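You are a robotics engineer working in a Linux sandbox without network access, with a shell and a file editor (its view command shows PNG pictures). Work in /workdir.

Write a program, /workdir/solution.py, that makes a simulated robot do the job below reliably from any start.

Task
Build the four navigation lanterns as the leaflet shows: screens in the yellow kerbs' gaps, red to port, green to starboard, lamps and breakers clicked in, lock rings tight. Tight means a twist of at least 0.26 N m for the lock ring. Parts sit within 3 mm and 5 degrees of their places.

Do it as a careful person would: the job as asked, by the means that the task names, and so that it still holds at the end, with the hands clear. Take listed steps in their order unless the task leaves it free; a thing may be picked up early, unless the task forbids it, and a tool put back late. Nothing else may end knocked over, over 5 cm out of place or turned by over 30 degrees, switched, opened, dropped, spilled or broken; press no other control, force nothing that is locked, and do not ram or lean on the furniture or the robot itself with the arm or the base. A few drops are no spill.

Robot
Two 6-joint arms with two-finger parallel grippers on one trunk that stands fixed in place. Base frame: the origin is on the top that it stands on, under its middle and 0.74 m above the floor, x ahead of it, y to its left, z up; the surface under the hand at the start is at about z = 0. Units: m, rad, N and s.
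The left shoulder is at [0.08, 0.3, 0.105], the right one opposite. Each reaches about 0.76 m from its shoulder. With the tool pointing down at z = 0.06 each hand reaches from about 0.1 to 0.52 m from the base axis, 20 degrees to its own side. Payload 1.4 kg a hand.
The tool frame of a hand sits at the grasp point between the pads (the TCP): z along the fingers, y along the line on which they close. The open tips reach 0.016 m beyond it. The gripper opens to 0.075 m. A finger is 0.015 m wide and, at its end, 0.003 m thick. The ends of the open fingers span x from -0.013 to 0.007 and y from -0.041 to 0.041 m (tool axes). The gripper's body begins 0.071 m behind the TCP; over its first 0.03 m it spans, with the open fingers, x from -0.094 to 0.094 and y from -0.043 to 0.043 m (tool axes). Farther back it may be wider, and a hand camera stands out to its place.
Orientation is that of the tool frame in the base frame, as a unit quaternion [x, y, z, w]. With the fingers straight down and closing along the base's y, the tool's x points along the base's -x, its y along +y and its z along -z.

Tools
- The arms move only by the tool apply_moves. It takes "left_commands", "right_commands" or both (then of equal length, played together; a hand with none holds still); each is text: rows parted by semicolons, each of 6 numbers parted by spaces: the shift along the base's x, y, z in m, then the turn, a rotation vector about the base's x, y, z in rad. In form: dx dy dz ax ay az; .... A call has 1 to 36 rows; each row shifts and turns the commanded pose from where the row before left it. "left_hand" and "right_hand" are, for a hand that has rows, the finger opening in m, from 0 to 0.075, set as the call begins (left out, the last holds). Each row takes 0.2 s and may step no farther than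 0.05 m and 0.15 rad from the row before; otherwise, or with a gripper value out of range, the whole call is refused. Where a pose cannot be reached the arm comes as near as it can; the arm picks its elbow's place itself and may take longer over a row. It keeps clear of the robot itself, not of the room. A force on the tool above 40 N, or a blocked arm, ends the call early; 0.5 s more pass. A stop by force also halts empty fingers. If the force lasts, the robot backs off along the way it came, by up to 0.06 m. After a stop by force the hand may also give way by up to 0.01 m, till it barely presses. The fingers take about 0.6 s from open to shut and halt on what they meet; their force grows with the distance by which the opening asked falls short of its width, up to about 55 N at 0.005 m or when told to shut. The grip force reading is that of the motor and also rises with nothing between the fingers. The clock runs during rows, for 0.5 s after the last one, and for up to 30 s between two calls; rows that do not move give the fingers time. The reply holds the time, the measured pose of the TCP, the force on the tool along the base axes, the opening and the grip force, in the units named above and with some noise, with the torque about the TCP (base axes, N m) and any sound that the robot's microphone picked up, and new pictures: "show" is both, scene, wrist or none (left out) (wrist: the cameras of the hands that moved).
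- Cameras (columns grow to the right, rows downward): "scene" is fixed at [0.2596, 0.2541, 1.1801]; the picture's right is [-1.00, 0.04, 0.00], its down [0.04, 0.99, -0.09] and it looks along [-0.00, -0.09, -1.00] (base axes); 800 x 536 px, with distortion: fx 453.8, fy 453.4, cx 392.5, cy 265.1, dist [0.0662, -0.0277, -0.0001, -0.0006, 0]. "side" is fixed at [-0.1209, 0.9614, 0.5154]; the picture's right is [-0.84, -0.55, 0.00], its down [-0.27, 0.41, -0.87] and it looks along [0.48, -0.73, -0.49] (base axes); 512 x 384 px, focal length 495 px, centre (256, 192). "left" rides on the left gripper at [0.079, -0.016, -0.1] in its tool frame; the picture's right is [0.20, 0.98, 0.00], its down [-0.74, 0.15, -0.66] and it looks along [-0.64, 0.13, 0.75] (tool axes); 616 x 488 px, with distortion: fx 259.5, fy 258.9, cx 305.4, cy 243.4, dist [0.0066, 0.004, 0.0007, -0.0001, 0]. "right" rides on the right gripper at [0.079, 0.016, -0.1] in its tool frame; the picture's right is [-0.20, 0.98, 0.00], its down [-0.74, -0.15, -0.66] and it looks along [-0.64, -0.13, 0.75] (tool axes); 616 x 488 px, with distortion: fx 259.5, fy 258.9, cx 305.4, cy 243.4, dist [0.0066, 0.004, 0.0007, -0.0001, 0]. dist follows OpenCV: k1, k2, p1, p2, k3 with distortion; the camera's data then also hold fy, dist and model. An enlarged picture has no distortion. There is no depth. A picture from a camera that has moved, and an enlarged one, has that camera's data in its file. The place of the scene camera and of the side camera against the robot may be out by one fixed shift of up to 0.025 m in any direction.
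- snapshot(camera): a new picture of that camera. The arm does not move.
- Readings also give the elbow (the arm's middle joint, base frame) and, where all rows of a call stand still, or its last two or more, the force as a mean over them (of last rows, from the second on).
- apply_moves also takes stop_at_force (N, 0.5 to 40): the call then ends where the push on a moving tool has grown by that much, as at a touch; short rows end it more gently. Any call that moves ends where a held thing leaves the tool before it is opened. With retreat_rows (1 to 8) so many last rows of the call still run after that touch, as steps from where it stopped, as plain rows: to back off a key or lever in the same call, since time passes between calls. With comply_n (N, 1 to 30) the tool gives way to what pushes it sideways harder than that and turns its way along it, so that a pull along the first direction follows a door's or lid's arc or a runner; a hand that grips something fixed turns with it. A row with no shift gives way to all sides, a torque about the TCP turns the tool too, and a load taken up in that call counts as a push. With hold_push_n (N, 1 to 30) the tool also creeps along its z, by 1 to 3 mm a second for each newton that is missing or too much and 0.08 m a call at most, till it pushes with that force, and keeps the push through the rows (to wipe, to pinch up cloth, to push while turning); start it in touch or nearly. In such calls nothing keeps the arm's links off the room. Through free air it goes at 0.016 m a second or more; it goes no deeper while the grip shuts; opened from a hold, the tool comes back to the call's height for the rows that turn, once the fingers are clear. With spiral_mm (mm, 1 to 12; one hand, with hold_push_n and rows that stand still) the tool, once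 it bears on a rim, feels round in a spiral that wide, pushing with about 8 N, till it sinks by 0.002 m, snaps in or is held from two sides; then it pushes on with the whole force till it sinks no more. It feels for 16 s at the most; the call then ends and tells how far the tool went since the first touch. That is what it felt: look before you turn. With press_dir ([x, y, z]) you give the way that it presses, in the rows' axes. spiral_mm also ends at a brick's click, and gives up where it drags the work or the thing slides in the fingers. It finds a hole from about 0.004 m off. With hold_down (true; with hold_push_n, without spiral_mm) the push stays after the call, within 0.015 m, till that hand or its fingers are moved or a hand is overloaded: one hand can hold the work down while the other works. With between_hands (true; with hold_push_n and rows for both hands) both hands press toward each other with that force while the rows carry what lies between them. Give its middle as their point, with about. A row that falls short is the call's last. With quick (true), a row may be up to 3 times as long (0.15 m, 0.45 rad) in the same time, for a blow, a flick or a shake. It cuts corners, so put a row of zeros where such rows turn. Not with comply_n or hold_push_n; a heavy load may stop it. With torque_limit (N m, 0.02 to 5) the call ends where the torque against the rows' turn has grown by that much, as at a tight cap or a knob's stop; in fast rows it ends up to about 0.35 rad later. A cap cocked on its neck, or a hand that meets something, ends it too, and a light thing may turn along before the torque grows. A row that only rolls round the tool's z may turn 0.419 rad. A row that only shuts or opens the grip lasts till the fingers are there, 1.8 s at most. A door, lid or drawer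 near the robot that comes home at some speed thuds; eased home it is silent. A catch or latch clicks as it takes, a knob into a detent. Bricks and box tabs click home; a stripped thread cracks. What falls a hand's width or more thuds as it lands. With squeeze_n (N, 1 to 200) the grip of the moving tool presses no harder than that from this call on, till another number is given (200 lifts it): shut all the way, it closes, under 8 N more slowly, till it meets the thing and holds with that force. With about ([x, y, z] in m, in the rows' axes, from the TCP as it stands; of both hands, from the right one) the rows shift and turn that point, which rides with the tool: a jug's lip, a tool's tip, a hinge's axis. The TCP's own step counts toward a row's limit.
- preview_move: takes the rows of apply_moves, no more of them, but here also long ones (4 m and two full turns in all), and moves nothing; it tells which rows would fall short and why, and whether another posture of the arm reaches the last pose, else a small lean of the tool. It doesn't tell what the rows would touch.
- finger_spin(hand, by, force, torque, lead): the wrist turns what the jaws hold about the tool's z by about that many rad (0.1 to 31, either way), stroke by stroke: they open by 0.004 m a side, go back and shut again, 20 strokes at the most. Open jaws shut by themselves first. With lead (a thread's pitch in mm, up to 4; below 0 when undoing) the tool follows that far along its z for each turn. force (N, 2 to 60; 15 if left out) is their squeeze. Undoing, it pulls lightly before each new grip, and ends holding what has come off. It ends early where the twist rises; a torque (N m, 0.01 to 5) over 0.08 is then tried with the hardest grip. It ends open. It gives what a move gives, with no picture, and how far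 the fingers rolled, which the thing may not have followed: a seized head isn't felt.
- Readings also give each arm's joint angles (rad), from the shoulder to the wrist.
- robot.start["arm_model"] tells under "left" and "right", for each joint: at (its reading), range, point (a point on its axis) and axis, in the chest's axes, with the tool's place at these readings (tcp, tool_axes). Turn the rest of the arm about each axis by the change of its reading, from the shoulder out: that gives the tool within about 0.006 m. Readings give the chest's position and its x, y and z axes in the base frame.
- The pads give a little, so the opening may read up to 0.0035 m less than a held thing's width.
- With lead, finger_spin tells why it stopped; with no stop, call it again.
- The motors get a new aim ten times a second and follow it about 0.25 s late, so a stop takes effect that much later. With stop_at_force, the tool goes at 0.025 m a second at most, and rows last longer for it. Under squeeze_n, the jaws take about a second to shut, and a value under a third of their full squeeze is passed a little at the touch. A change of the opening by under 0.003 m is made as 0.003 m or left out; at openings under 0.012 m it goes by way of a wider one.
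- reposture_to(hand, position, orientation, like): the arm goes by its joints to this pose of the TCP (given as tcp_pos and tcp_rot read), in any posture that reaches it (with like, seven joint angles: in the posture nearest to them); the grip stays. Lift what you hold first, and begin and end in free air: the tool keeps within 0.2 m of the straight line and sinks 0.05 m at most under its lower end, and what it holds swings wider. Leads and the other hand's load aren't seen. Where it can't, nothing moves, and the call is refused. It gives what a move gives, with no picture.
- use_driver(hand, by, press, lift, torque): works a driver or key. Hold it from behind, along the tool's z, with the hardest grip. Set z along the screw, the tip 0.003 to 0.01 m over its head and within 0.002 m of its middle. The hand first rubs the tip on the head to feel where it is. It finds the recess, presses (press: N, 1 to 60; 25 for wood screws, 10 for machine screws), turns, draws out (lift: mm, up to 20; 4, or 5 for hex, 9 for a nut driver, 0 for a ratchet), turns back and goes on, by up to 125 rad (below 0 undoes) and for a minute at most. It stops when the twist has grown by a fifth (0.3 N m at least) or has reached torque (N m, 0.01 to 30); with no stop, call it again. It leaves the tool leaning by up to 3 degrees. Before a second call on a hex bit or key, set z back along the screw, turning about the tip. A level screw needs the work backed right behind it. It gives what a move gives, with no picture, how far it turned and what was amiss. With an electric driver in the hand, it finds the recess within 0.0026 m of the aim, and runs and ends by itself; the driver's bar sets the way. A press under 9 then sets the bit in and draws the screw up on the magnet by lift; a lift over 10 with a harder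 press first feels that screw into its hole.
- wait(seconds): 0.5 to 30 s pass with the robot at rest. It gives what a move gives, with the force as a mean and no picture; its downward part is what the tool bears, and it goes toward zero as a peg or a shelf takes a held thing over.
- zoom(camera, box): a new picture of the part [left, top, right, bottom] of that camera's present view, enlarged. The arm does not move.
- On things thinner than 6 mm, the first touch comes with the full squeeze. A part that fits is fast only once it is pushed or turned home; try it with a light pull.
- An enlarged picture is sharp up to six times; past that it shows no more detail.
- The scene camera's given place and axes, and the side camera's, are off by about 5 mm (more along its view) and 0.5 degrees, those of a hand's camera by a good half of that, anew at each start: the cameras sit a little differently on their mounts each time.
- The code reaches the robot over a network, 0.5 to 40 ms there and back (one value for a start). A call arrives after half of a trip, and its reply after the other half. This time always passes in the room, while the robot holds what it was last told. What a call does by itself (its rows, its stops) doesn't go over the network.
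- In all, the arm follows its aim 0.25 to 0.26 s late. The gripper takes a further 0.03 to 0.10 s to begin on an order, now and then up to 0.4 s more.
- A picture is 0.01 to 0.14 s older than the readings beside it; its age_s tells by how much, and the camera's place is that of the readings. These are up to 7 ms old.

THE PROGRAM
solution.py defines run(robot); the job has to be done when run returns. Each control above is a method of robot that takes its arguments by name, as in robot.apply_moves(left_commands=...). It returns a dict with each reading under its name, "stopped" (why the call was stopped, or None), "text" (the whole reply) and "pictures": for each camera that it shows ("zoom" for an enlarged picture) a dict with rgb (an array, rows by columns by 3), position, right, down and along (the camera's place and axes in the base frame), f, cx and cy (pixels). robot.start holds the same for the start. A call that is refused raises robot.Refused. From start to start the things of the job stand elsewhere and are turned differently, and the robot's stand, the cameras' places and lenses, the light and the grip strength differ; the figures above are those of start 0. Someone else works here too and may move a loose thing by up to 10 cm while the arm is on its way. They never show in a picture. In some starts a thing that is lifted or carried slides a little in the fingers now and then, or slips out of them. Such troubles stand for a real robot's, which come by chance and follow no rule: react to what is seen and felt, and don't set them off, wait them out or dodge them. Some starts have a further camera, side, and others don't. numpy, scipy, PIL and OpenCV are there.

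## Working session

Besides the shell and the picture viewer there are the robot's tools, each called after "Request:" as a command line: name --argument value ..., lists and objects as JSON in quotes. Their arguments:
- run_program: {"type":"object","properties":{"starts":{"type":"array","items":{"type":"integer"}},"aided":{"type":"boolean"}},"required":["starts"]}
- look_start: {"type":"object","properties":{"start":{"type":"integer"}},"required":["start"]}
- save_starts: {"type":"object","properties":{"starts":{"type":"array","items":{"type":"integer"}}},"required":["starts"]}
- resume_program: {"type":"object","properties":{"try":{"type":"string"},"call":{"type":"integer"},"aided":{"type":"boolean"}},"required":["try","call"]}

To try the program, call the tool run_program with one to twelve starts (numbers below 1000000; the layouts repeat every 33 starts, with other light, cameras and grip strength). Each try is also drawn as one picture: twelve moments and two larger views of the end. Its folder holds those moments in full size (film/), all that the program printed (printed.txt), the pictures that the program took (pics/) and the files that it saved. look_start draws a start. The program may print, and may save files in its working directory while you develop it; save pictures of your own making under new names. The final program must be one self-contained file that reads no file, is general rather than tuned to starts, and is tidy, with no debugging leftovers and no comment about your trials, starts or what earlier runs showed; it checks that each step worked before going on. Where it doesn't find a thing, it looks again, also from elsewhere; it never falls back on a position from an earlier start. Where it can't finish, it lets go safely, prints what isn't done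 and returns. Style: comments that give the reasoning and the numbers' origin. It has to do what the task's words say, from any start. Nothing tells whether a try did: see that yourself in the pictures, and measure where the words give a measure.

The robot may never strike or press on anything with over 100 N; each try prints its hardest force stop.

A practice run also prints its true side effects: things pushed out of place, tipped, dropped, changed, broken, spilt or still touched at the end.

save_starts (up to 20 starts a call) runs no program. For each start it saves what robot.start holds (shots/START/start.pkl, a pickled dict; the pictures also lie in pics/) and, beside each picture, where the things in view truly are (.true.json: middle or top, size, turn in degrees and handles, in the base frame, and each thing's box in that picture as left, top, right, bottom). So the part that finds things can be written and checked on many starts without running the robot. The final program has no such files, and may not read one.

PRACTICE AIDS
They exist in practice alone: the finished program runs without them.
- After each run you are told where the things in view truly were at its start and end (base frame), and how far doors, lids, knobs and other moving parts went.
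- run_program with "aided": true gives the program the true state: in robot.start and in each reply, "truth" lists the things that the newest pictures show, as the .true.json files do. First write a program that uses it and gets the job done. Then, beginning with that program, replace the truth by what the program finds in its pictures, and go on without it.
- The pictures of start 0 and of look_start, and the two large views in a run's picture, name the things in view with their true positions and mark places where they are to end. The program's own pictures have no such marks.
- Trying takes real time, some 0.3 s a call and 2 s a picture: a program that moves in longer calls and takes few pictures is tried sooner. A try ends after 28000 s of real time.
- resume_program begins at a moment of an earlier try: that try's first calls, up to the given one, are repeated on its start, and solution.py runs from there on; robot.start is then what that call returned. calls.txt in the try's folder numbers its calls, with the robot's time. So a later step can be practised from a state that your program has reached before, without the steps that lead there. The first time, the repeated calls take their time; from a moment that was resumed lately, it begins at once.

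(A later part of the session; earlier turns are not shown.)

```bash
cd /workdir && cat src/e_plan.py src/f_bench.py
```

```text
# ------------------------------------------------------------------------------------------- ways to hold a part

class Kind:
    """A kind of part: its shape, the turns that leave it looking the same, how it can rest and how it is held.

    A pinch is a point (x, y in mm) of the cross-section, the heading of the tool's back (degrees) and a width (mm).
    The tool may lean about the line on which the fingers close by any angle: over a standing part it leans little,
    over a lying one by about a right angle. Half of that serves both, and so stands a lying part up.
    """

    LEANS = np.array([0, 6, 14, 24, 35, 45, 52, 65, 78, 90, 105, 120, 135, 155, 180, -8, -20, -33, -40, -45, -50, -60,
                      -75, -90, -105, -120, -135, -155]) * DEG

    def __init__(self, name, shape, pinches, heights, symmetries, rests, squeeze, stands=()):
        """`heights` (mm): where the pads go when the hand comes from the part's top, side and bottom."""
        self.name, self.shape, self.symmetries, self.rests, self.squeeze = name, shape, symmetries, rests, squeeze
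        self.round, self.stands = len(symmetries) > 2, list(stands)
        grips, self.widths, self.leans = [], [], []
        for (x, y, heading, width), lean in itertools.product(pinches, self.LEANS):
            height = np.interp(abs(lean) / DEG, [0, 45, 90, 135, 180], heights)
            grips.append(shift(x * MM, y * MM, height * MM) @ turn(2, heading * DEG) @ turn(1, -lean) @ DOWN
                         @ shift(*-PAD))
            self.widths.append(width * MM)
            self.leans.append(lean)
        self.grips, self.widths, self.leans = np.array(grips), np.array(self.widths), np.array(self.leans)


def resting(shape, T):
    """A shape turned by T, with its middle over the origin and its lowest point on the bench."""
    x, y, _ = carry(T, shape.middle)
    return shift(-x, -y, -carry(T, shape.hull)[:, 2].min()) @ T


def screen_pinches(shape):
    """Across the outside, wherever the two touching lines fit on the pads together; and across the wall."""
    tube = shape.solids[0]
    pinches = []
    for heading in np.arange(0, 360, 12):
        along, across = turn(2, heading * DEG)[:2, :2].T
        touches = [np.clip(heading_of(sign * across), -tube.half, tube.half) for sign in (-1, 1)]
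        first, second = (tube.outer / MM * np.array([np.cos(a), np.sin(a)]) for a in touches)
        if abs((second - first) @ along) < 5:
            pinches.append((*(first + second) / 2, heading, (second - first) @ across))
    return pinches


SPINS = turn(2, np.arange(0, 360, 15) * DEG)
ON_SIDE, ON_HEAD = turn(1, np.pi / 2), turn(1, np.pi)


def screen_kind(name, shape):
    return Kind(name, shape, screen_pinches(shape), (24, 24, 18, 12, 12),
                np.array([np.eye(4), shift(z=shape.height) @ turn(0, np.pi)]),
                [resting(shape, T) for T in (np.eye(4), ON_SIDE, inv(ON_SIDE))], 15)


LAMPS = Kind('lamp', LAMP, [(0, 0, 0, 18)], (28, 33, 27, 22, 22), SPINS,
             [resting(LAMP, T) for T in (np.eye(4), ON_SIDE, ON_HEAD)], 30)
SCREENS = [screen_kind('wide screen', WIDE_SCREEN), screen_kind('narrow screen', NARROW_SCREEN),
           screen_kind('medium screen', MEDIUM_SCREEN)]
# A lens on its side rests on its flange and its top rim, 3.8 degrees from level.
LENSES = Kind('lens', LENS, [(0, 0, 0, 42)], (32, 35, 27, 18, 18), SPINS,
              [resting(LENS, T) for T in (np.eye(4), turn(1, 93.8 * DEG), ON_HEAD)], 20)
RINGS = Kind('lock ring', RING, [(0, 0, 0, 58)], (7, 8, 7, 6, 7), SPINS,
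             [resting(RING, T) for T in (np.eye(4), ON_SIDE, ON_HEAD)], 25)
BREAKERS = Kind('breaker', BREAKER, [(0, 0, 0, 20), (0, 0, 90, 8)], (24, 26, 22, 18, 18), SPINS[::12],
                [resting(BREAKER, T) for T in (ON_SIDE, turn(0, np.pi / 2), ON_HEAD)], 40, stands=[shift(z=5 * MM)])


class Part:
    def __init__(self, kind, colour, pose, score=1.0):
        self.kind, self.shape, self.colour, self.pose = kind, kind.shape, colour, pose
        self.score = score  # how sure the sighting of it was, up to 1
        self.built = False

    def middle(self):
        return carry(self.pose, self.shape.middle)

    def __str__(self):
        return f'{self.colour} {self.kind.name}'.strip()


class Hold:
    """A part in the fingers: its pose in the tool's frame, and the opening that the grip showed."""

    def __init__(self, part, pose, width):
        self.part, self.shape, self.pose, self.width = part, part.shape, pose, width


# ---------------------------------------------------------------------------------------------------- clearance

class Prism:
    """An obstacle: a box in its own frame, with its outline widened all round by a radius."""

    def __init__(self, pose, half_x, half_y, radius, bottom, top):
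        self.pose, self.inverse = pose, inv(pose)
        self.half, self.radius = np.array([half_x, half_y, (top - bottom) / 2]), radius
        self.middle = np.array([0.0, 0.0, (top + bottom) / 2])

    def distance(self, P):
        beyond = np.abs(P @ self.inverse[:3, :3].T + (self.inverse[:3, 3] - self.middle)) - self.half
        aside = np.maximum(beyond[..., :2], 0)
        aside = np.hypot(aside[..., 0], aside[..., 1]) + np.minimum(beyond[..., :2].max(axis=-1), 0) - self.radius
        above = beyond[..., 2]
        return np.hypot(np.maximum(aside, 0), np.maximum(above, 0)) + np.minimum(np.maximum(aside, above), 0)


def post(x, y, radius, top):
    return Prism(shift(x, y), 0, 0, radius, -0.05, top)


def prism_round(shape, pose):
    """The obstacle that a part makes."""
    half = np.ptp(shape.hull, axis=0) / 2
    radius = 0 if shape is BREAKER else half[:2].min()
    return Prism(pose @ shift(*shape.middle[:2]), half[0] - radius, half[1] - radius, radius, 0, shape.height)


def clearance(centres, radii, obstacles):
    """The least gap between some obstacles and each set of balls; beyond 3 cm it isn't worked out."""
    gap = np.full(len(centres), 0.03)
    if len(centres):
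        anchor = centres[0]
        spread = np.linalg.norm(centres - anchor, axis=-1).max(axis=0) + radii
        for obstacle in obstacles:
            near = obstacle.distance(anchor) < spread + 0.03
            if near.any():
                gap = np.minimum(gap, (obstacle.distance(centres[:, near]) - radii[near]).min(axis=1))
    return gap


def body_balls(arm, q, tools, openings):
    """Centres and radii of balls that outline an arm in some postures."""
    hand = HAND_BALLS[arm.side]
    centres = carry(tools, hand[:, :3]) + (tools[:, None, :3, 1] * hand[:, 4:] * np.reshape(openings, (-1, 1, 1)))
    joints = carry(arm.stand(), link_points(q))
    links = [joints[:, k] + share * (joints[:, k + 1] - joints[:, k]) for k in (0, 1) for share in (0.25, 0.5, 0.75, 1)]
    return np.concatenate([centres, np.stack(links, axis=1)], axis=1), np.r_[hand[:, 3], [0.045] * len(links)]


# ------------------------------------------------------------------------------------------------------ planning

class Place:
    """A pose for a part, the height to which it is lifted straight from there, and how the arms can hold it so."""

    def __init__(self, pose, rise, penalty=0.0, station=None):
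        self.pose, self.rise, self.penalty, self.station = pose, rise, penalty, station
        self.costs = self.tools = None  # for each arm and grip: the cost, and the best of the alike tool poses

    def rate(self, kind, arms, obstacles):
        tools = (self.pose @ kind.symmetries)[None] @ kind.grips[:, None]
        openings = np.broadcast_to(free_opening(kind.widths)[:, None], tools.shape[:2])
        lean = np.pi - lean_of(tools)
        self.costs, self.tools = [], []
        for arm in arms:
            cost = np.full(tools.shape[:2], np.inf)
            fit = (lean < (58 if self.station is None else 40) * DEG) & (np.abs(tools[..., 2, 1]) < np.sin(16 * DEG))
            q = arm.joints_for(tools[fit])
            slack = np.minimum(slack_of(q), slack_of(arm.joints_for(raised(tools[fit], self.rise))))
            reached = slack > 1.5 * DEG
            fit[fit] = reached
            centres, radii = body_balls(arm, q[reached], tools[fit], openings[fit])
            above = centres[..., 2] - radii
            tips, rest = above[:, :16].min(axis=1), above[:, 16:].min(axis=1)
            gap = np.minimum(clearance(centres, radii, obstacles), np.minimum(rest, 3 * tips))
            # Each term is about 1 where it begins to matter: a 45 degree lean, a 5 mm gap, 3 degrees from a limit.
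            cost[fit] = np.where(gap > 2.5 * MM, (1 if self.station is None else 4) * (lean[fit] / (45 * DEG)) ** 2
                                 + (5 * MM / np.maximum(gap, MM)) ** 2 + (3 * DEG / slack[reached]) ** 2
                                 + 8 * np.abs(tools[fit][:, 2, 1]) + 0.1 * q[reached, 5] ** 2, np.inf)
            self.costs.append(cost.min(axis=1))
            self.tools.append(tools[np.arange(len(tools)), cost.argmin(axis=1)])
        self.costs = np.array(self.costs)
        return self


def free_opening(width):
    """The opening at which the fingers pass a part with room to spare."""
    return np.minimum(width + 14 * MM, FULLY_OPEN)


class Transfer:
    """The best way to take a part from one place to another in one grip."""

    EFFORT, PER_METRE = 6.0, 4.0  # of one more grip and of carrying, in the units of a grip's cost

    def __init__(self, start, end):
        costs = start.costs + end.costs
        self.arm, self.grip = np.unravel_index(costs.argmin(), costs.shape)
        self.start, self.end = start, end
        self.cost = (costs.min() + end.penalty + self.EFFORT
                     + self.PER_METRE * np.linalg.norm(end.pose[:3, 3] - start.pose[:3, 3]))


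def cheapest_route(start, goals, relays):
    """The transfers that bring a part to one of the goals, by way of up to three relay places."""
    best = {place: [Transfer(start, place)] for place in goals + relays}
    total = lambda route: sum(transfer.cost for transfer in route)
    for _ in range(3):
        reached = [place for place in relays if np.isfinite(total(best[place]))]
        if reached:
            so_far = np.array([total(best[place]) + place.costs.ravel() for place in reached])
            spots = np.array([place.pose[:3, 3] for place in reached])
            for place in goals + relays:
                carrying = Transfer.PER_METRE * np.linalg.norm(spots - place.pose[:3, 3], axis=1)
                via = reached[((so_far + place.costs.ravel()).min(axis=1) + carrying).argmin()]
                best[place] = min(best[place], best[via] + [Transfer(via, place)], key=total)
    route = min((best[place] for place in goals), key=total)
    return route, total(route)


def lifted_joints(q, height, most_out=1.0):
    """A posture with the wrist raised and perhaps drawn in; the hand swings outward where the wrist demands it."""
    wrist = link_points(q)[3]
    for swing, inward in itertools.product(np.arange(0, 1.6, 0.05), np.arange(0, 0.12, 0.02)):
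        out = np.clip(np.hypot(wrist[0], wrist[1]) - inward, min(0.2, np.hypot(wrist[0], wrist[1])), most_out)
        lifted = np.r_[q[0], arm_plane_joints(out, wrist[2] + height, pitch_of(q) - swing), q[4:]]
        if slack_of(lifted) > min(slack_of(q), 2 * DEG) - 1e-6:
            return lifted
    return q


def path_gap(arm, postures, obstacles):
    """The least gap along a path, less what its ends already lack; 12 mm or more counts as free."""
    q = np.concatenate([np.linspace(a, b, 2 + int(joint_distance(a, b) / 0.04))
                        for a, b in zip(postures, postures[1:])])
    tools = arm.tool_at(q)
    centres, radii = body_balls(arm, q, tools, arm.held.width if arm.held else arm.opening)
    if arm.held:
        load = carry(tools @ arm.held.pose, arm.held.shape.hull[::2])
        centres, radii = np.concatenate([centres, load], axis=1), np.r_[radii, np.zeros(load.shape[1])]
    gap = np.minimum(np.concatenate([clearance(chunk, radii, obstacles) for chunk in np.array_split(centres, 6)]),
                     (centres[..., 2] - radii).min(axis=1))
    way = np.r_[0, np.linalg.norm(np.diff(centres, axis=0), axis=-1).max(axis=1).cumsum()]
    allowed = np.minimum(gap[0] - MM + 0.1 * way, gap[-1] - MM + 0.1 * (way[-1] - way))
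    return (gap + np.maximum(12 * MM - allowed, 0)).min()


def free_path(arm, goal, obstacles):
    """Postures that lead to `goal` clear of everything: the lowest path that does, so that a slip falls least."""
    start = arm.joints()
    paths = [[start, goal]]
    for most_out, height in itertools.product((1.0, 0.28, 0.18), (0.02, 0.04, 0.07, 0.11, 0.16)):
        up, down = lifted_joints(start, height), lifted_joints(goal, height)
        inner = [lifted_joints(q, height, most_out) for q in (start, goal)] if most_out < 1 else []
        paths.append([start, up, *inner, down, goal])
    gaps = []
    for path in paths:
        gaps.append(path_gap(arm, path, obstacles))
        if gaps[-1] >= 12 * MM:
            break
    if max(gaps) < 5 * MM:
        raise Trouble(f'the {arm.side} arm has no free way there')
    return paths[int(np.argmax(gaps))][1:]

# ---------------------------------------------------------------------------------------------------- the bench

BAR = Bar()
# The bar is screwed to the middle of a 0.85 by 1.4 m top with a wall at its far edge. In the bar's frame:
WALL_X = 0.42
IN_USE = (-0.41, 0.38, -0.68, 0.68)


def level_grid(frame, x0, x1, y0, y1, pitch):
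    x, y = np.meshgrid(np.arange(x0, x1, pitch), np.arange(y0, y1, pitch), indexing='ij')
    return carry(frame, np.stack([x, y, 0 * x], axis=-1))


def rough_bar(view, around, reach, turns):
    """The bar's pose within `reach` of a pose, by its red-brown board round the pale lanterns and labels."""
    pitch, margins = 4 * MM, np.array([-0.11, 0.06, -0.21, 0.21])
    board = level_grid(shift(z=BOARD_TOP), *margins, pitch)
    bare = ((board[..., 0] > -0.068) & (board[..., 0] < BOARD[1]) & (np.abs(board[..., 1]) < BOARD[3])
            & ~BAR.contains(board, 3 * MM))
    found = []
    for frame in around @ turn(2, turns):
        pixels = view.project(level_grid(raised(frame, BOARD_TOP), *margins + reach * np.array([-1, 1, -1, 1]), pitch))
        red, green, _ = np.moveaxis(np.log(view.sample(pixels) + 5), -1, 0)
        shown = view.shows(pixels)
        # The board's red exceeds its green by 0.3 to 0.7 (log) more than that of the bench does.
        brown = np.clip((red - green - np.percentile((red - green)[shown], 35) - 0.15) / 0.15, 0, 1) * shown
        scores = cv2.matchTemplate(brown.astype(np.float32), np.where(bare, 1, -0.7).astype(np.float32), cv2.TM_CCORR)
        _, score, _, (j, i) = cv2.minMaxLoc(scores)
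        found.append((score, frame @ shift(i * pitch - reach, j * pitch - reach)))
    return max(found, key=lambda one: one[0])[1]


class Bench:
    """What is known of the bench: the bar's pose, the parts, and everything else that is in the way."""

    def __init__(self):
        self.bar = None
        self.parts, self.fixtures = [], []

    def on_bar(self, station, x=0.0, z=0.0):
        return self.bar @ shift(x, STATION_Y[station], z)

    def obstacles(self, without=None):
        x0, x1, _, y1 = BOARD
        found = [Prism(self.bar @ shift((x0 + x1) / 2), (x1 - x0) / 2, y1, 0, -0.05, BOARD_TOP)]
        for station in range(4):
            found += [Prism(self.on_bar(station), 0, 0, radius * MM, 0, top)
                      for radius, top in ((30, FOOT_TOP), (24.5, NECK_TOP), (17, COLLAR_TOP))]
            found.append(Prism(self.on_bar(station, HOLDER_X), 9 * MM, 15 * MM, 0, 0, HOLDER_TOP))
        return found + self.fixtures + [prism_round(part.shape, part.pose) for part in self.parts
                                        if part is not without and part.pose is not None]

    def free_spots(self, part):
        """Spots on the bench where a part may be set down for a new grip, the roomiest and handiest first."""
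        x, y = np.meshgrid(np.arange(-0.27, 0.24, 0.015), np.arange(-0.75, 0.75, 0.015))
        spots = carry(self.bar, np.c_[x.ravel(), y.ravel(), np.full(x.size, 5 * MM)])
        ranges = np.array([np.linalg.norm(spots - foot, axis=1) for foot in FOOT.values()])
        room = np.min([obstacle.distance(spots) for obstacle in self.obstacles(part)], axis=0) - part.shape.radius
        # The arms are most nimble about 0.28 m from their feet; a spot that both reach is worth more.
        merit = (np.minimum(room, 0.06) - 0.15 * np.abs(ranges - 0.28).min(axis=0)
                 + 0.02 * np.clip((0.52 - ranges.max(axis=0)) / 0.1, 0, 1))
        merit[(room < 15 * MM) | (spots[:, 0] < 0.05) | (ranges.min(axis=0) > 0.5)] = -np.inf
        chosen = []
        while len(chosen) < 24 and np.isfinite(merit.max()):
            chosen.append(spots[merit.argmax()])
            merit[np.linalg.norm(spots - chosen[-1], axis=1) < 0.06] = -np.inf
        return [shift(x, y) for x, y, _ in chosen]

    def cover_built(self, view):
        for part in self.parts:
            if part.built:
                view.cover(carry(part.pose, part.shape.hull))

    def sight_bar(self, arm, doubt=3 * MM, learn=False):
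        """Takes a picture and corrects the arm's pose by the bar in it. `doubt`: how far off the arm may be."""
        view = arm.look()
        arm.cover_hand(view)
        self.cover_built(view)
        start = self.bar
        if doubt > 4 * MM:
            nearest = min((self.on_bar(k)[:3, 3] for k in range(4)), key=lambda p: np.linalg.norm(p - view.tool[:3, 3]))
            start = slid(view, start, best_shift(view, BAR, start, doubt)[1], nearest)
        reaches = [reach for reach in np.array([8, 5, 3, 2, 1, 1]) * MM if reach <= doubt]
        fit = fit_pose([view], BAR, start, view.tool, [doubt / 2] * 3 + [doubt / 0.4] * 3, reaches, expected=self.bar)
        view.fit = fit
        if fit.support < 0.55 or fit.count < 80:
            raise Trouble(f'the {arm.side} hand does not make out the bar')
        (arm.learn if learn else arm.take_sighting)(view, self.bar @ inv(fit.pose) @ view.pose)
        return view

    def viewpoints(self, arm):
        """Postures from which the hand sees the bar well from a safe height, the most different ones first."""
        q = np.random.default_rng(0).uniform([-1.6, -0.9, 0.6, -0.3, -0.7, -1.6], [1.6, 1.1, 2.5, 1.45, 0.7, 1.6],
                                             (20000, 6))
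        tools = arm.tool_at(q)
        lanterns = np.array([self.on_bar(k, HOLDER_X / 2, FOOT_TOP)[:3, 3] for k in range(4)])
        seen = carry(inv(tools @ arm.camera_in_tool()), lanterns)
        well = ((np.abs(seen[..., :2]) < seen[..., 2:] * [0.8, 0.55]).all(axis=-1)
                & (np.linalg.norm(seen, axis=-1) < 0.4)).sum(axis=1)
        range_ = np.linalg.norm(seen, axis=-1).min(axis=1)
        fit = ((well >= 2) & (tools[:, 2, 3] > 0.11) & (tools[:, 2, 3] < 0.2) & (lean_of(tools) > 130 * DEG)
               & (slack_of(q) > 5 * DEG))
        centres, radii = body_balls(arm, q[fit], tools[fit], FULLY_OPEN)
        fit[fit] = clearance(centres, radii + 0.02, self.obstacles()) > 0.025
        fit &= range_ < np.percentile(range_[fit], 20) + 0.06
        q, chosen = q[fit], [np.argmin(range_[fit] - 0.03 * well[fit])]
        for _ in range(13):
            chosen.append(np.linalg.norm(q[:, None] - q[chosen], axis=-1).min(axis=1).argmax())
        return q[chosen]

    def calibrate(self, arm):
        """Fits the arm's model to eight views of the bar."""
        views = []
        for q in self.viewpoints(arm):
            try:
                arm.swing(free_path(arm, q, self.obstacles()), pause=1, opening=FULLY_OPEN)
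                if not views and not arm.find_fingertips([arm.look(OpenFingertips().points)]):
                    continue
                views.append(self.sight_bar(arm, 30 * MM if len(views) < 2 else 10 * MM, learn=True))
            except Trouble:
                continue
            if len(views) == 8:
                break
        if len(views) < 4:
            raise Trouble(f'the {arm.side} arm could not be calibrated on the bar')
```

```bash
cd /workdir && cat src/g_survey.py src/h_job.py; echo ------; cat x0.py; echo ------; cat /tmp/g0.py; echo -----; cat t14.py; echo ----; cat fake.py
```

```text
# -------------------------------------------------------------------------------------------------- the survey

# Each sort of part: its kind, its colour and how many there are.
SORTS = [(LAMPS, 'white', 4), (SCREENS[0], 'black', 2), (SCREENS[1], 'blue', 1), (SCREENS[2], 'grey', 1),
         (LENSES, 'red', 1), (LENSES, 'clear', 2), (LENSES, 'green', 1), (RINGS, 'black', 4),
         (BREAKERS, 'purple', 2), (BREAKERS, 'red', 1), (BREAKERS, 'orange', 1)]


def colour_maps(view, bench):
    """Which pixels show which colour; `bench` marks those that mostly show the bare bench.

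    Colours are log ratios to the bench's colour round about, which cancels exposure and colour cast. The bench is
    beige, so white, grey and black things are all bluer than it (by 0.1 to 0.2), while its shadows are yellower.
    The other limits lie midway between the measured colours of the parts, the wooden holders and the bench.
    """
    red, green, blue = np.moveaxis(np.log(view.smooth(0.8) + 8), -1, 0)
    tones = np.stack([(red + green + blue) / 3, red - green, blue - (red + green) / 2], axis=-1)
    few, bench = tones[::8, ::8], bench[::8, ::8]
    usual = np.median(few[bench], axis=0)
    bare = (bench & (np.abs(few - usual) < [0.3, 0.08, 0.15]).all(axis=-1)).astype(np.float32)[..., None]
    blurred = lambda values: np.atleast_3d(cv2.GaussianBlur(values, (0, 0), len(few) / 25))
    tones -= cv2.resize(usual + blurred((few - usual) * bare) / (blurred(bare) + 0.01), tuple(view.size))
    light, red, blue = np.moveaxis(tones, -1, 0)
    plain = (np.abs(red + 0.05) < 0.17) & (blue < 0.4)
    neutral = plain & (blue > 0.06)
    dark = neutral & (light < -0.25) | plain & (light < -0.7) & (blue > 0.03 + 0.15 * (light + 0.7))
    yellow = (blue < -0.22) & (red < -0.45 * blue) & (light > -0.6)
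    white = neutral | yellow | (light > 0.15) & (red < 0.08)
    maps = {'black': dark, 'grey': (neutral | dark) & (light < 0.3), 'clear': neutral & (light > -0.3),
            'white': cv2.morphologyEx(white.view(np.uint8), cv2.MORPH_CLOSE, np.ones((3, 3))) > 0,
            'blue': (blue > 0.35) & (red < -0.1) & (red > -blue), 'green': (red < -0.3) & (blue < -0.7 * red),
            'red': (red > 0.45) & (blue > -0.8 * red), 'purple': (red > 0.1) & (blue > 0.15),
            'orange': (red > 0.2) & (blue < -0.42) & (blue < -1.3 * red)}
    maps['any'] = np.any(list(maps.values()), axis=0)
    return {**maps, 'yellow': yellow, 'wooden': (red > 0.09) & (blue < -0.14) & (light > -0.7),
            'facing up': plain & (blue > 0.11), 'light': light}


def silhouette(view, solids, T, corner, size):
    """The pixels that some solids fill in a window of the picture."""
    mask = np.zeros(size[::-1], np.uint8)
    for solid in solids:
        pieces = solid.pieces()
        for piece in view.project(carry(T, pieces.reshape(-1, 3))).reshape(len(pieces), -1, 2):
            cv2.fillConvexPoly(mask, cv2.convexHull(np.round((piece - corner) * 8).astype(np.int32)), 1, shift=3)
    return mask


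def match_blob(view, maps, kind, colour, box, level):
    """Lays a resting part over a blob of its colour. Gives the pixels gained, the share that is filled, the pose."""
    centre = np.round(box[:2] + box[2:] / 2).astype(int)
    spot = view.on_level(centre, level + 0.012)
    scale = view.scale_at(spot)
    half = int(scale * (np.linalg.norm(kind.shape.hull - kind.shape.middle, axis=1).max() + 6 * MM))
    size = (np.maximum(box[2:] + 0.01 * scale - half, 0.016 * scale) + 2 * half).astype(int)
    corner = centre - size // 2
    window = lambda picture: cv2.warpAffine(picture.view(np.uint8), np.c_[np.eye(2), -corner], tuple(size),
                                            flags=cv2.INTER_NEAREST).astype(np.float32)
    shown = window(1 - view.covered)
    found, yellow = window(maps[colour]) * shown, window(maps['yellow']) * shown
    overlap = lambda picture, mask: cv2.matchTemplate(picture, mask.astype(np.float32), cv2.TM_CCORR)
    band = np.ones((2 * int(2 * MM * scale) + 1,) * 2, np.uint8)
    best = 0.0, 0.0, None
    for rank, rest in enumerate(kind.stands + kind.rests):
        for spin in SPINS[:1] if kind.round and abs(rest[2, 2]) > 0.9 else SPINS:
            T = shift(*spot[:2], level) @ spin @ rest
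            middle = carry(T, kind.shape.middle)
            frame = view.project(middle) - half, (2 * half + 1,) * 2
            inside = silhouette(view, kind.shape.solids, T, *frame)
            filled, seen = overlap(found, 1.5 * inside - 0.5 * cv2.dilate(inside, band)), overlap(shown, inside)
            if kind is LAMPS:  # the yellow diodes, a fifth of the body's face, tell the body from the cap
                body = silhouette(view, LAMP.solids[1:2], T, *frame)
                filled *= np.clip(overlap(yellow, 2.0 * body - inside) / (0.2 * body.sum()), 0.1, 1)
            # Of two like readings the usual rest wins, and one that is in sight.
            gain = (filled - 0.7 * (seen - filled) - 0.1 * (inside.sum() - seen)) * (0.9 if rank else 1)
            _, top, _, at = cv2.minMaxLoc(gain)
            if top > best[0]:
                best = (top, filled[at[::-1]] / inside.sum(),
                        shift(*view.on_level(corner + at + half, middle[2]) - middle) @ T)
    return best


def blobs_in(mask):
    """Numbers the connected patches of a mask, less its specks and cracks; also gives their boxes and areas."""
    mask = cv2.morphologyEx(mask.view(np.uint8), cv2.MORPH_OPEN, np.ones((2, 2)))
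    return cv2.connectedComponentsWithStats(cv2.morphologyEx(mask, cv2.MORPH_CLOSE, np.ones((5, 5))))[1:3]


def overlapping(part, other):
    """Whether one part's middle lies in or next to the other: then both are readings of one thing."""
    return any(prism_round(a.shape, a.pose).distance(b.middle()) < 6 * MM for a, b in ((part, other), (other, part)))


def those_apart(parts):
    kept = []
    for part in parts:
        if not any(overlapping(part, other) for other in kept):
            kept.append(part)
    return kept


def parts_in(view, maps, level=0.0):
    """The parts that rest on a level in the uncovered places of a view."""
    found = []
    for kind, colour, _ in SORTS:
        least = max(0.1 * np.prod(np.sort(np.ptp(kind.shape.hull, axis=0))[:2]), 6e-5)
        for stats in blobs_in(maps[colour] & (view.covered == 0))[1][1:]:
            scale = view.scale_at(view.on_level(stats[:2] + stats[2:4] / 2))
            if stats[4] < least * scale ** 2 or stats[2:4].max() > 0.16 * scale:
                continue
            gain, score, pose = match_blob(view, maps, kind, colour, stats[:4], level)
            if score > 0.4:
                part = Part(kind, colour, pose, score)
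                part.pixels = silhouette(view, part.shape.solids, pose, 0, view.size).view(bool).nonzero()
                # Black and grey screens are much alike in shape, but their lit faces differ clearly.
                lit = np.percentile(np.r_[maps['light'][part.pixels][maps['facing up'][part.pixels]], -1], 75)
                part.lit = lit
                if kind not in SCREENS or colour == 'blue' or (lit > -0.35) == (colour == 'grey'):
                    found.append((gain, part))
    found = those_apart(part for _, part in sorted(found, key=lambda one: -one[0]))
    # Pieces of a bigger thing, such as a roll of tape, can look like parts; parts fill all of their blob.
    blobs, stats = blobs_in(maps['any'] & (view.covered == 0))
    filled = sum(np.bincount(blobs[part.pixels], minlength=len(stats)) for part in found)
    for part in found: part.share = (filled / stats[:, 4])[np.bincount(blobs[part.pixels], minlength=2)[1:].argmax() + 1]
    return [part for part in found if part.share > 0.45]


LEAFLET = Block(2, 420, 0, 297)  # an A3 card on a stand behind the bar
LEAFLET_LEAN = 30 * DEG


def find_leaflet(view, pale, bar):
    """The pose at which the leaflet covers most of the pale pixels and least of the others."""
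    merit = np.where(cv2.morphologyEx(pale.view(np.uint8), cv2.MORPH_CLOSE, np.ones((9, 9))), 1, -1) * (view.covered == 0)
    pose = lambda x: bar @ shift(x[0], x[1]) @ turn(2, 3 * x[2]) @ turn(1, LEAFLET_LEAN + (x[3] * 3 if len(x) > 3 else 0)) @ np.diag([1, 1, 1 + 3 * x[4] if len(x) > 3 else 1, 1])
    misfit = lambda x: -merit[silhouette(view, [LEAFLET], pose(x), 0, view.size) > 0].sum()
    x = np.array(min(itertools.product(np.arange(0.06, 0.3, 0.04), np.arange(-0.12, 0.13, 0.04), [0.0], [0], [0]), key=misfit))
    for stride in np.array([20, 20, 10, 10, 10, 5, 5, 5, 2, 2, 2]) * MM:
        x = min(x + stride * np.array(list(itertools.product((0, -1, 1), repeat=len(x)))), key=misfit)
    print('leaflet', x, (LEAFLET_LEAN + x[3] * 3) / DEG, 297 * (1 + 3 * x[4]))
    return pose(x)

# ------------------------------------------------------------------------------------------------------ handling

LOOK_RISE = 0.035  # from this far over its grip, the hand's camera sees a part clear of the fingers


def fit_resting(views, shape, expected, doubt, turns=(0,), hidden=None, height_doubt=1.5 * MM):
    """Finds a resting part within `doubt` of where it is expected, trying some turns about the vertical."""
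    middle = shift(*carry(expected, shape.middle))
    tries = [middle @ turn(2, angle) @ inv(middle) @ expected for angle in turns]
    found = [(*best_shift(views[0], shape, T, doubt, hidden), T) for T in tries]
    _, pixels, T = max(found, key=lambda one: one[0])
    T = slid(views[0], T, pixels, middle[:3, 3])
    return fit_pose(views, shape, T, shift(*carry(T, shape.middle)),
                    [5 * MM, 5 * MM, height_doubt, 0.3 * DEG, 0.3 * DEG, 10 * DEG], np.array([2.5, 1.5, 1, 0.6, 0.5]) * MM,
                    hidden)


def nearest_alike(kind, pose, like):
    """Of the poses in which a part looks as it does at `pose`, the one turned least from `like`."""
    if kind.round:
        return pose @ turn(2, heading_of(pose[:3, :3].T @ like[:3, 0]))
    return max(pose @ kind.symmetries, key=lambda T: np.trace(T[:3, :3].T @ like[:3, :3]))


class Hands:
    """Picks parts up and puts them down."""

    def __init__(self, rig, bench):
        self.rig, self.bench = rig, bench
        self.arms = [Arm(rig, side) for side in FOOT]

    def travel(self, arm, T, **options):
        arm.rest = np.zeros(6)
        q = arm.joints_for(T)
        if not slack_of(q) > -1 * DEG:
            raise Trouble(f'the {arm.side} arm does not reach that far')
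        arm.swing(free_path(arm, q, self.bench.obstacles(arm.held and arm.held.part)), **options)

    def park(self, arm):
        """Folds an arm away to its own side, out of the other's way and of the scene camera's view."""
        q = np.array([1.75 if arm.side == 'left' else -1.75, -0.7, 2.3, 0.9, 0, 0])
        if joint_distance(arm.joints(), q) > 0.1:
            arm.swing(free_path(arm, q, self.bench.obstacles()))

    def route(self, part, goals):
        """The transfers that bring a part to one of some places, setting it down on the way where it has to be."""
        kind, obstacles = part.kind, self.bench.obstacles(part)
        start, *goals = (place.rate(kind, self.arms, obstacles) for place in [Place(part.pose, LOOK_RISE)] + goals)
        route, cost = cheapest_route(start, goals, [])
        upright = part.pose[2, 2] > 0.9
        rests = [rest for rest in kind.rests if (rest[2, 2] > 0.9 or not upright) and rest[2, 2] > -0.9]
        relays, spots = [], self.bench.free_spots(part)
        for batch in (spots[:8], spots[8:]):
            if cost < 2 * Transfer.EFFORT * len(route) or not np.isfinite(start.costs.min()):
                break
            for spot, rest in itertools.product(batch, rests):
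                spins = SPINS[:1] if kind.round and rest[2, 2] > 0.9 else SPINS[::2]
                relays += [Place(spot @ spin @ rest, LOOK_RISE).rate(kind, self.arms, obstacles) for spin in spins]
            route, cost = cheapest_route(start, goals, relays)
        if not np.isfinite(cost):
            raise Trouble(f'no arm can bring the {part} to its place')
        return route

    def locate(self, arm, part, doubt=10 * MM):
        """Corrects a resting part's pose by a close picture."""
        view = arm.look(part.middle() + (carry(part.pose, part.shape.hull) - part.middle()) * 1.3)
        arm.cover_hand(view)
        range_of = lambda other: np.linalg.norm(other.middle() - view.pose[:3, 3])
        for other in self.bench.parts:
            if other is not part and other.pose is not None and 0.04 < range_of(other) < range_of(part) - 0.015:
                view.cover(carry(other.pose, other.shape.hull))
        spins = (0,) if part.kind.round and abs(part.pose[2, 2]) > 0.9 else np.array([0, -12, 12]) * DEG
        fit = fit_resting([view], part.shape, part.pose, doubt, spins)
        if DEBUG: show('locate', view, part.shape, fit, part.pose)
        if fit.support < 0.45 or fit.count < 25:
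            raise Trouble(f'the {part} is not where it was')
        part.pose = nearest_alike(part.kind, fit.pose, part.pose)

    def pick(self, part, transfer):
        arm, kind = self.arms[transfer.arm], part.kind
        planned = transfer.start.tools[transfer.arm][transfer.grip]
        grip, width = inv(part.pose) @ planned, kind.widths[transfer.grip]
        self.park(self.arms[1 - transfer.arm])
        self.travel(arm, raised(planned, transfer.start.rise), opening=FULLY_OPEN, pause=1)
        self.locate(arm, part)
        T = part.pose @ grip
        arm.follow(line_between(arm.tool(), raised(T, transfer.start.rise), 0.02), opening=free_opening(width), pause=1)
        arm.follow(line_between(raised(T, transfer.start.rise), raised(T, 3 * MM), 0.012) + [raised(T, MM), T])
        if DEBUG: print('   at grip', s6(step_between(arm.tool(), T)))
        found = arm.set_fingers(0, kind.squeeze)
        if DEBUG: print('   gripped', found, width, arm.read('finger_force'), s6(step_between(arm.tool(), T)))
        if not width - 5 * MM < found < width + 3 * MM:
            arm.set_fingers(free_opening(width))
            arm.follow(line_between(T, raised(T, transfer.start.rise), 0.012))
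            raise Trouble(f'the fingers missed the {part}')
        pose = inv(arm.tool()) @ part.pose
        pose[1, 3] = inv(grip)[1, 3]  # the fingers centre what they take
        arm.held, part.pose = Hold(part, pose, found), None
        arm.follow(line_between(T, raised(T, transfer.start.rise), 0.012))

    def measure_hold(self, arm):
        """Corrects the held part's pose in the fingers by a close picture."""
        hold = arm.held
        if arm.read('gripper_width') < hold.width - 4 * MM:
            raise Trouble(f'the {hold.part} slipped out of the fingers')
        view = arm.look(carry(arm.tool() @ hold.pose, hold.shape.middle + (hold.shape.hull - hold.shape.middle) * 1.2))
        to_tool = inv(view.tool)
        hidden = lambda P: in_fingers(carry(to_tool, P), view.opening, 0.7 * MM)
        expected = view.tool @ hold.pose
        fit = fit_pose([view], hold.shape, expected, view.tool @ shift(*PAD),
                       [2 * MM, 0.5 * MM, 2 * MM, 1 * DEG, 5 * DEG, 3 * DEG], np.array([3, 2, 1, 0.6, 0.5]) * MM, hidden)
        if DEBUG: show('hold', view, hold.shape, fit, expected, hidden)
        hold.pose = to_tool @ fit.pose

    def tool_for(self, arm, pose):
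        """The tool's pose, close to its present turn, that puts the held part at `pose`."""
        return nearest_alike(arm.held.part.kind, pose, arm.tool() @ arm.held.pose) @ inv(arm.held.pose)

    def release(self, arm, pose, rise):
        hold, T = arm.held, arm.tool()
        arm.follow([T])
        arm.set_fingers(free_opening(hold.width))
        arm.held, hold.part.pose = None, pose
        arm.follow(line_between(T, raised(T, rise), 0.012))

    def line_up(self, arm, transfer):
        """Brings the held part straight over its place; gives the tool's pose at that place."""
        end = transfer.end
        self.travel(arm, raised(end.tools[transfer.arm][transfer.grip], end.rise), pause=1)
        self.measure_hold(arm)
        T = self.tool_for(arm, end.pose)
        if end.station is not None:
            arm.settle(raised(T, end.rise), 1 * MM, tries=1)
            view = self.bench.sight_bar(arm)
            if DEBUG: print('   sight', s6(arm.rest), round(view.fit.support, 2), view.fit.count)
            arm.settle(raised(T, end.rise), 0.4 * MM)
        return T
------
import pickle
np.set_printoptions(precision=2,suppress=True,linewidth=190)
def s6(s): return np.r_[s[:3]/MM,s[3:]/DEG]
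def bench0():
    b=Bench();b.bar=shift(.3344,.0484,0)
    def add(k,c,xy,yaw=0,rest=0,z=0): b.parts.append(Part(k,c,shift(*xy,z)@turn(2,yaw*DEG)@(k.rests[rest] if rest is not None else np.eye(4))))
    add(LAMPS,'',(.34,.369),151,1);add(LAMPS,'',(.424,.316),90,1);add(LAMPS,'',(.517,.427),60,1);add(LAMPS,'',(.13,-.015),0,1)
    add(SCREENS[0],'',(.436,.162),-22);add(SCREENS[0],'',(.536,.557),-36);add(SCREENS[1],'',(.336,.421),101);add(SCREENS[2],'',(.452,.262),-5)
    add(LENSES,'red',(.078,-.13));add(LENSES,'clear',(.168,-.327));add(LENSES,'clear',(.426,-.107));add(LENSES,'green',(.535,-.146))
    for xy in((.148,.157),(.224,.564),(.395,.541),(.505,-.245)): add(RINGS,'',xy)
    for k,c in enumerate(('red','purple','purple','orange')): add(BREAKERS,c,(.317-.013*k,-.268-.043*k),163,None,.005)
    b.fixtures=[post(0,0,.055,.08),post(0,0,.025,1),Prism(shift(.65,.12),.11,.23,0,0,.3),Prism(shift(.8,0),.08,1,0,0,1),Prism(shift(.245,.385),.022,.09,0,0,.02),Prism(shift(.298,-.333)@turn(2,163*DEG),.02,.095,0,0,.015)]
    b.fixtures+=[Prism(shift(.06,y),.04,.1,0,0,.02) for y in(.3,-.3)]+[post(.06,y,.05,.15) for y in (.3,-.3)][:0]
    return b
DEBUG=True
SHOWN=[0]
def show(tag,view,shape,fit,expected,hidden=None):
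    im=(255*(view.rgb[:,:,::-1]/255.)**.7).astype(np.uint8)
    for p in outline_in(view,shape,fit.pose,hidden)[1]: cv2.circle(im,tuple(np.round(p).astype(int)),1,(0,255,0),-1)
    SHOWN[0]+=1;cv2.imwrite(f'fit{SHOWN[0]:03d}_{tag}.jpg',im)
    m=shift(*shape.middle);print('  ',SHOWN[0],tag,round(fit.support,2),fit.count,s6(step_between(expected@m,fit.pose@m)))
def truth(rig,name,near):
    r=rig.call('snapshot',camera='scene')
    T=r.get('truth') or []
    T=T.get('things',T) if isinstance(T,dict) else T
    for t in T:
        if name in t['name'] and np.linalg.norm(np.array(t['centre'][:2])-near[:2])<.04: print('   TRUTH',{k:v for k,v in t.items() if k not in('box','size')})
def extra(text): return [l for l in text.split('\n') if not l.startswith(('left_','right_','chest','clock','left joints','right joints'))]
------
def level_grid(frame, x0, x1, y0, y1, pitch):
    x, y = np.meshgrid(np.arange(x0, x1, pitch), np.arange(y0, y1, pitch), indexing='ij')
    return carry(frame, np.stack([x, y, 0 * x], axis=-1))


def rough_bar(view, around, reach):
    """The bar's pose within `reach` of a pose, by its red-brown board and its pale lanterns and labels."""
    pitch, half = 4 * MM, 0.21
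    board = level_grid(shift(z=BOARD_TOP), -0.11, 0.06, -half, half, pitch)
    on_board = (board[..., 0] > BOARD[0]) & (board[..., 0] < BOARD[1]) & (np.abs(board[..., 1]) < BOARD[3])
    bare = on_board & ~BAR.contains(board, 3 * MM) & (board[..., 0] > -0.068)
    template = np.where(bare, 1, -0.7).astype(np.float32)
    best = -np.inf, None
    for angle in np.arange(-60, 61, 3) * DEG:
        frame = around @ turn(2, angle)
        pixels = view.project(level_grid(raised(frame, BOARD_TOP), -0.11 - reach, 0.06 + reach, -half - reach,
                                         half + reach, pitch))
        red, green, _ = np.moveaxis(np.log(view.sample(pixels) + 5), -1, 0)
        brown = np.clip((red - green - 0.25) / 0.15, 0, 1) * view.shows(pixels)
        _, score, _, (j, i) = cv2.minMaxLoc(cv2.matchTemplate(brown.astype(np.float32), template, cv2.TM_CCORR))
        if score > best[0]:
            best = score, frame @ shift(i * pitch - reach, j * pitch - reach)
    return best[1], best[0] / bare.sum()


TOP = (-0.425, 0.425, -0.7, 0.7)  # the bench top in the bar's frame; the wall stands at its far edge


def enlarged_scene(rig, correction, bar):
    """The scene camera's view of the bench, pieced together from enlarged pictures at 1.2 pixels a mm or more."""
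    whole = rig.picture('scene')
    whole.pose = correction @ whole.pose
    power = int(np.clip(np.ceil(1200 / whole.scale_at(bar[:3, 3])), 2, 4))
    view = whole.enlarged(power)
    bench = whole.project(level_grid(bar, TOP[0] + 0.05, TOP[1] - 0.1, TOP[2] + 0.05, TOP[3] - 0.05, 0.02)).reshape(-1, 2)
    for i, j in np.unique((bench[whole.shows(bench)] / whole.size * power).astype(int), axis=0):
        size = whole.size / power * 1.04
        corner = np.clip((np.array([i, j]) + 0.5) * whole.size / power - size / 2, 0, whole.size - size)
        view.paste(rig.picture('scene', np.r_[corner, corner + size]))
    return view


def tones_of(view, bench):
    """Each pixel's brightness, redness and blueness (log ratios) against the bench's colour round about it."""
    red, green, blue = np.moveaxis(np.log(view.smooth(0.8) + 8), -1, 0)
    tones = np.stack([(red + green + blue) / 3, red - green, blue - (red + green) / 2], axis=-1)
    tones -= np.median(tones[bench], axis=0)
    small = tones[::8, ::8]
    plain = (bench[::8, ::8] & (np.abs(small) < [0.3, 0.08, 0.15]).all(axis=-1)).astype(np.float32)[..., None]
    spread = len(small) / 25
    local = cv2.GaussianBlur(small * plain, (0, 0), spread) / (cv2.GaussianBlur(plain, (0, 0), spread)[..., None] + 0.01)
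    return tones - cv2.resize(local, tuple(view.size))
-----
from fake import *
import time
exec(open('/tmp/g0.py').read().split('TOP = ')[1].split('\n',1)[1].split('def tones_of')[0].replace('TOP[0] + 0.05, TOP[1] - 0.1, TOP[2] + 0.05, TOP[3] - 0.05','*IN_USE'))
bars=pickle.load(open('/tmp/bars.pkl','rb'));ims=[]
for s in map(int,sys.argv[1:]):
    F=Fake(f'runs/012_start{s}');rig=Rig(F);arms=[Arm(rig,k) for k in FOOT];t=time.time()
    T=bars[s];C=shift(z=-T[2,3]);bar=C@T
    def prep(v):
        for a in arms: a.cover_body(v)
        v.cover_balls([(0,0,0),(-.18,0,.56)],.04);v.cover_balls([(0,0,.02)],.07);v.cover_balls([(-.14,0,.65)],.09)
        v.cover(carry(bar,[(x,y,z) for x in BOARD[:2] for y in BOARD[2:] for z in(0,BOARD_TOP)]),3);v.cover(carry(bar@shift(-.025),Block(30,410,0,3).hull()),3)
        for y in STATION_Y: v.cover(carry(bar@shift(0,y),BAR.lantern.hull),2)
        px=np.moveaxis(np.indices(v.size),0,-1).swapaxes(0,1);L=carry(inv(bar),v.on_level(px))
        return ((L[...,0]>IN_USE[0])&(L[...,0]<IN_USE[1])&(np.abs(L[...,1])<IN_USE[3]))
    w=rig.picture('scene');w.pose=C@w.pose;u=prep(w);lf=find_leaflet(w,colour_maps(w,u&(w.covered==0)&(carry(inv(bar),w.on_level(np.moveaxis(np.indices(w.size),0,-1).swapaxes(0,1)))[...,0]<.04))['clear'],bar)
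    v=enlarged_scene(rig,C,bar);u=prep(v);v.covered[~u]=1;v.cover(carry(lf,LEAFLET.hull()),6)
    maps=colour_maps(v,v.covered==0)
    P=parts_in(v,maps);print(s,round(time.time()-t,1),len(P))
    im=v.rgb[:,:,::-1].copy();im[v.covered>0]//=2
    tr=load_true(s);o=[]
    for p in P:
        c=np.round(v.project(p.middle())).astype(int)-40
        o.append(f'{p.colour[:3]}{p.kind.name[:3]} {p.score:.2f}/{p.share:.1f}'+(f' L{p.lit:.2f}' if p.kind in SCREENS else '')+('' if abs(p.pose[2,2]-(p.kind is not LAMPS))<.1 else ' REST'))
        draw(v,p.shape,p.pose,im=im,k=1);cv2.putText(im,f'{p.colour[:3]} {p.kind.name[:4]} {p.score:.2f}',tuple(c),0,.9,(0,255,255),2)
    print('  ',', '.join(sorted(o)))
    ims.append(cv2.resize(im,(960,643),interpolation=cv2.INTER_AREA))
while len(ims)%2: ims.append(0*ims[0])
cv2.imwrite('/tmp/m1.png',np.vstack([np.hstack(ims[k:k+2]) for k in range(0,len(ims),2)]))
----
from dev import *
from common import load_pic, load_true
class Fake:
    """offline robot for the survey: scene pictures from a stored 4x mosaic"""
    def __init__(s,run):
        s.dir=run;s.start=dict(pickle.load(open(run+'/readings.pkl','rb'))[0])
        s.start['pictures']={c:load_pic(f'{run}/pics/000_{c}.png') for c in('scene','left','right')}
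        sc=sorted(glob.glob(run+'/pics/*_scene.png'));s.whole=load_pic(sc[1]);s.second=load_pic(sc[2])
        s.tiles=[load_pic(f) for f in sorted(glob.glob(run+'/pics/*_zoom.png'))];s.n=0
    def snapshot(s,camera): s.n+=1;return {'pictures':{'scene':s.whole},'stopped':None,'text':''}
    def zoom(s,camera,box):
        s.n+=1;w=s.whole;v=View(w);K=np.array([[v.focal[0],0,v.centre[0]],[0,v.focal[1],v.centre[1]],[0,0,1]])
        c=cv2.undistortPoints(np.array([[box[0],box[1]],[box[2],box[3]]],float).reshape(-1,1,2)-.5,K,np.array(w['dist'],float)).reshape(2,2) if w.get('dist') is not None else (np.array(box,float).reshape(2,2)-.5-v.centre)/v.focal
        H,W=s.tiles[0]['rgb'].shape[:2];f=W/(c[1,0]-c[0,0]);m=c.mean(0);cx,cy=W/2-f*m[0],H/2-f*m[1]
        out=np.zeros((H,W,3),np.uint8)
        for flags in(0,1):
          for t in s.tiles:
            k=f/t['f'];M=np.array([[k,0,cx-.5-k*(t['cx']-.5)],[0,k,cy-.5-k*(t['cy']-.5)]])
            if M[0,2]>W+20 or M[1,2]>H+20 or M[0,2]+k*W<-20 or M[1,2]+k*H<-20: continue
            src=t['rgb'] if k>.8 else cv2.GaussianBlur(t['rgb'],(0,0),.4/k)
            im=cv2.warpAffine(src,M,(W,H),flags=cv2.INTER_LINEAR,borderMode=cv2.BORDER_REPLICATE)
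            pad=0 if flags else 12;M2=M.copy();M2[:,2]-=pad*k
            mk=cv2.warpAffine(np.ones((H+2*pad,W+2*pad),np.uint8),M2,(W,H),flags=cv2.INTER_NEAREST)>0;out[mk]=im[mk]
        p={k:w[k] for k in('position','right','down','along')};p.update(rgb=out,f=f,cx=cx,cy=cy)
        return {'pictures':{'zoom':p},'stopped':None,'text':''}
```

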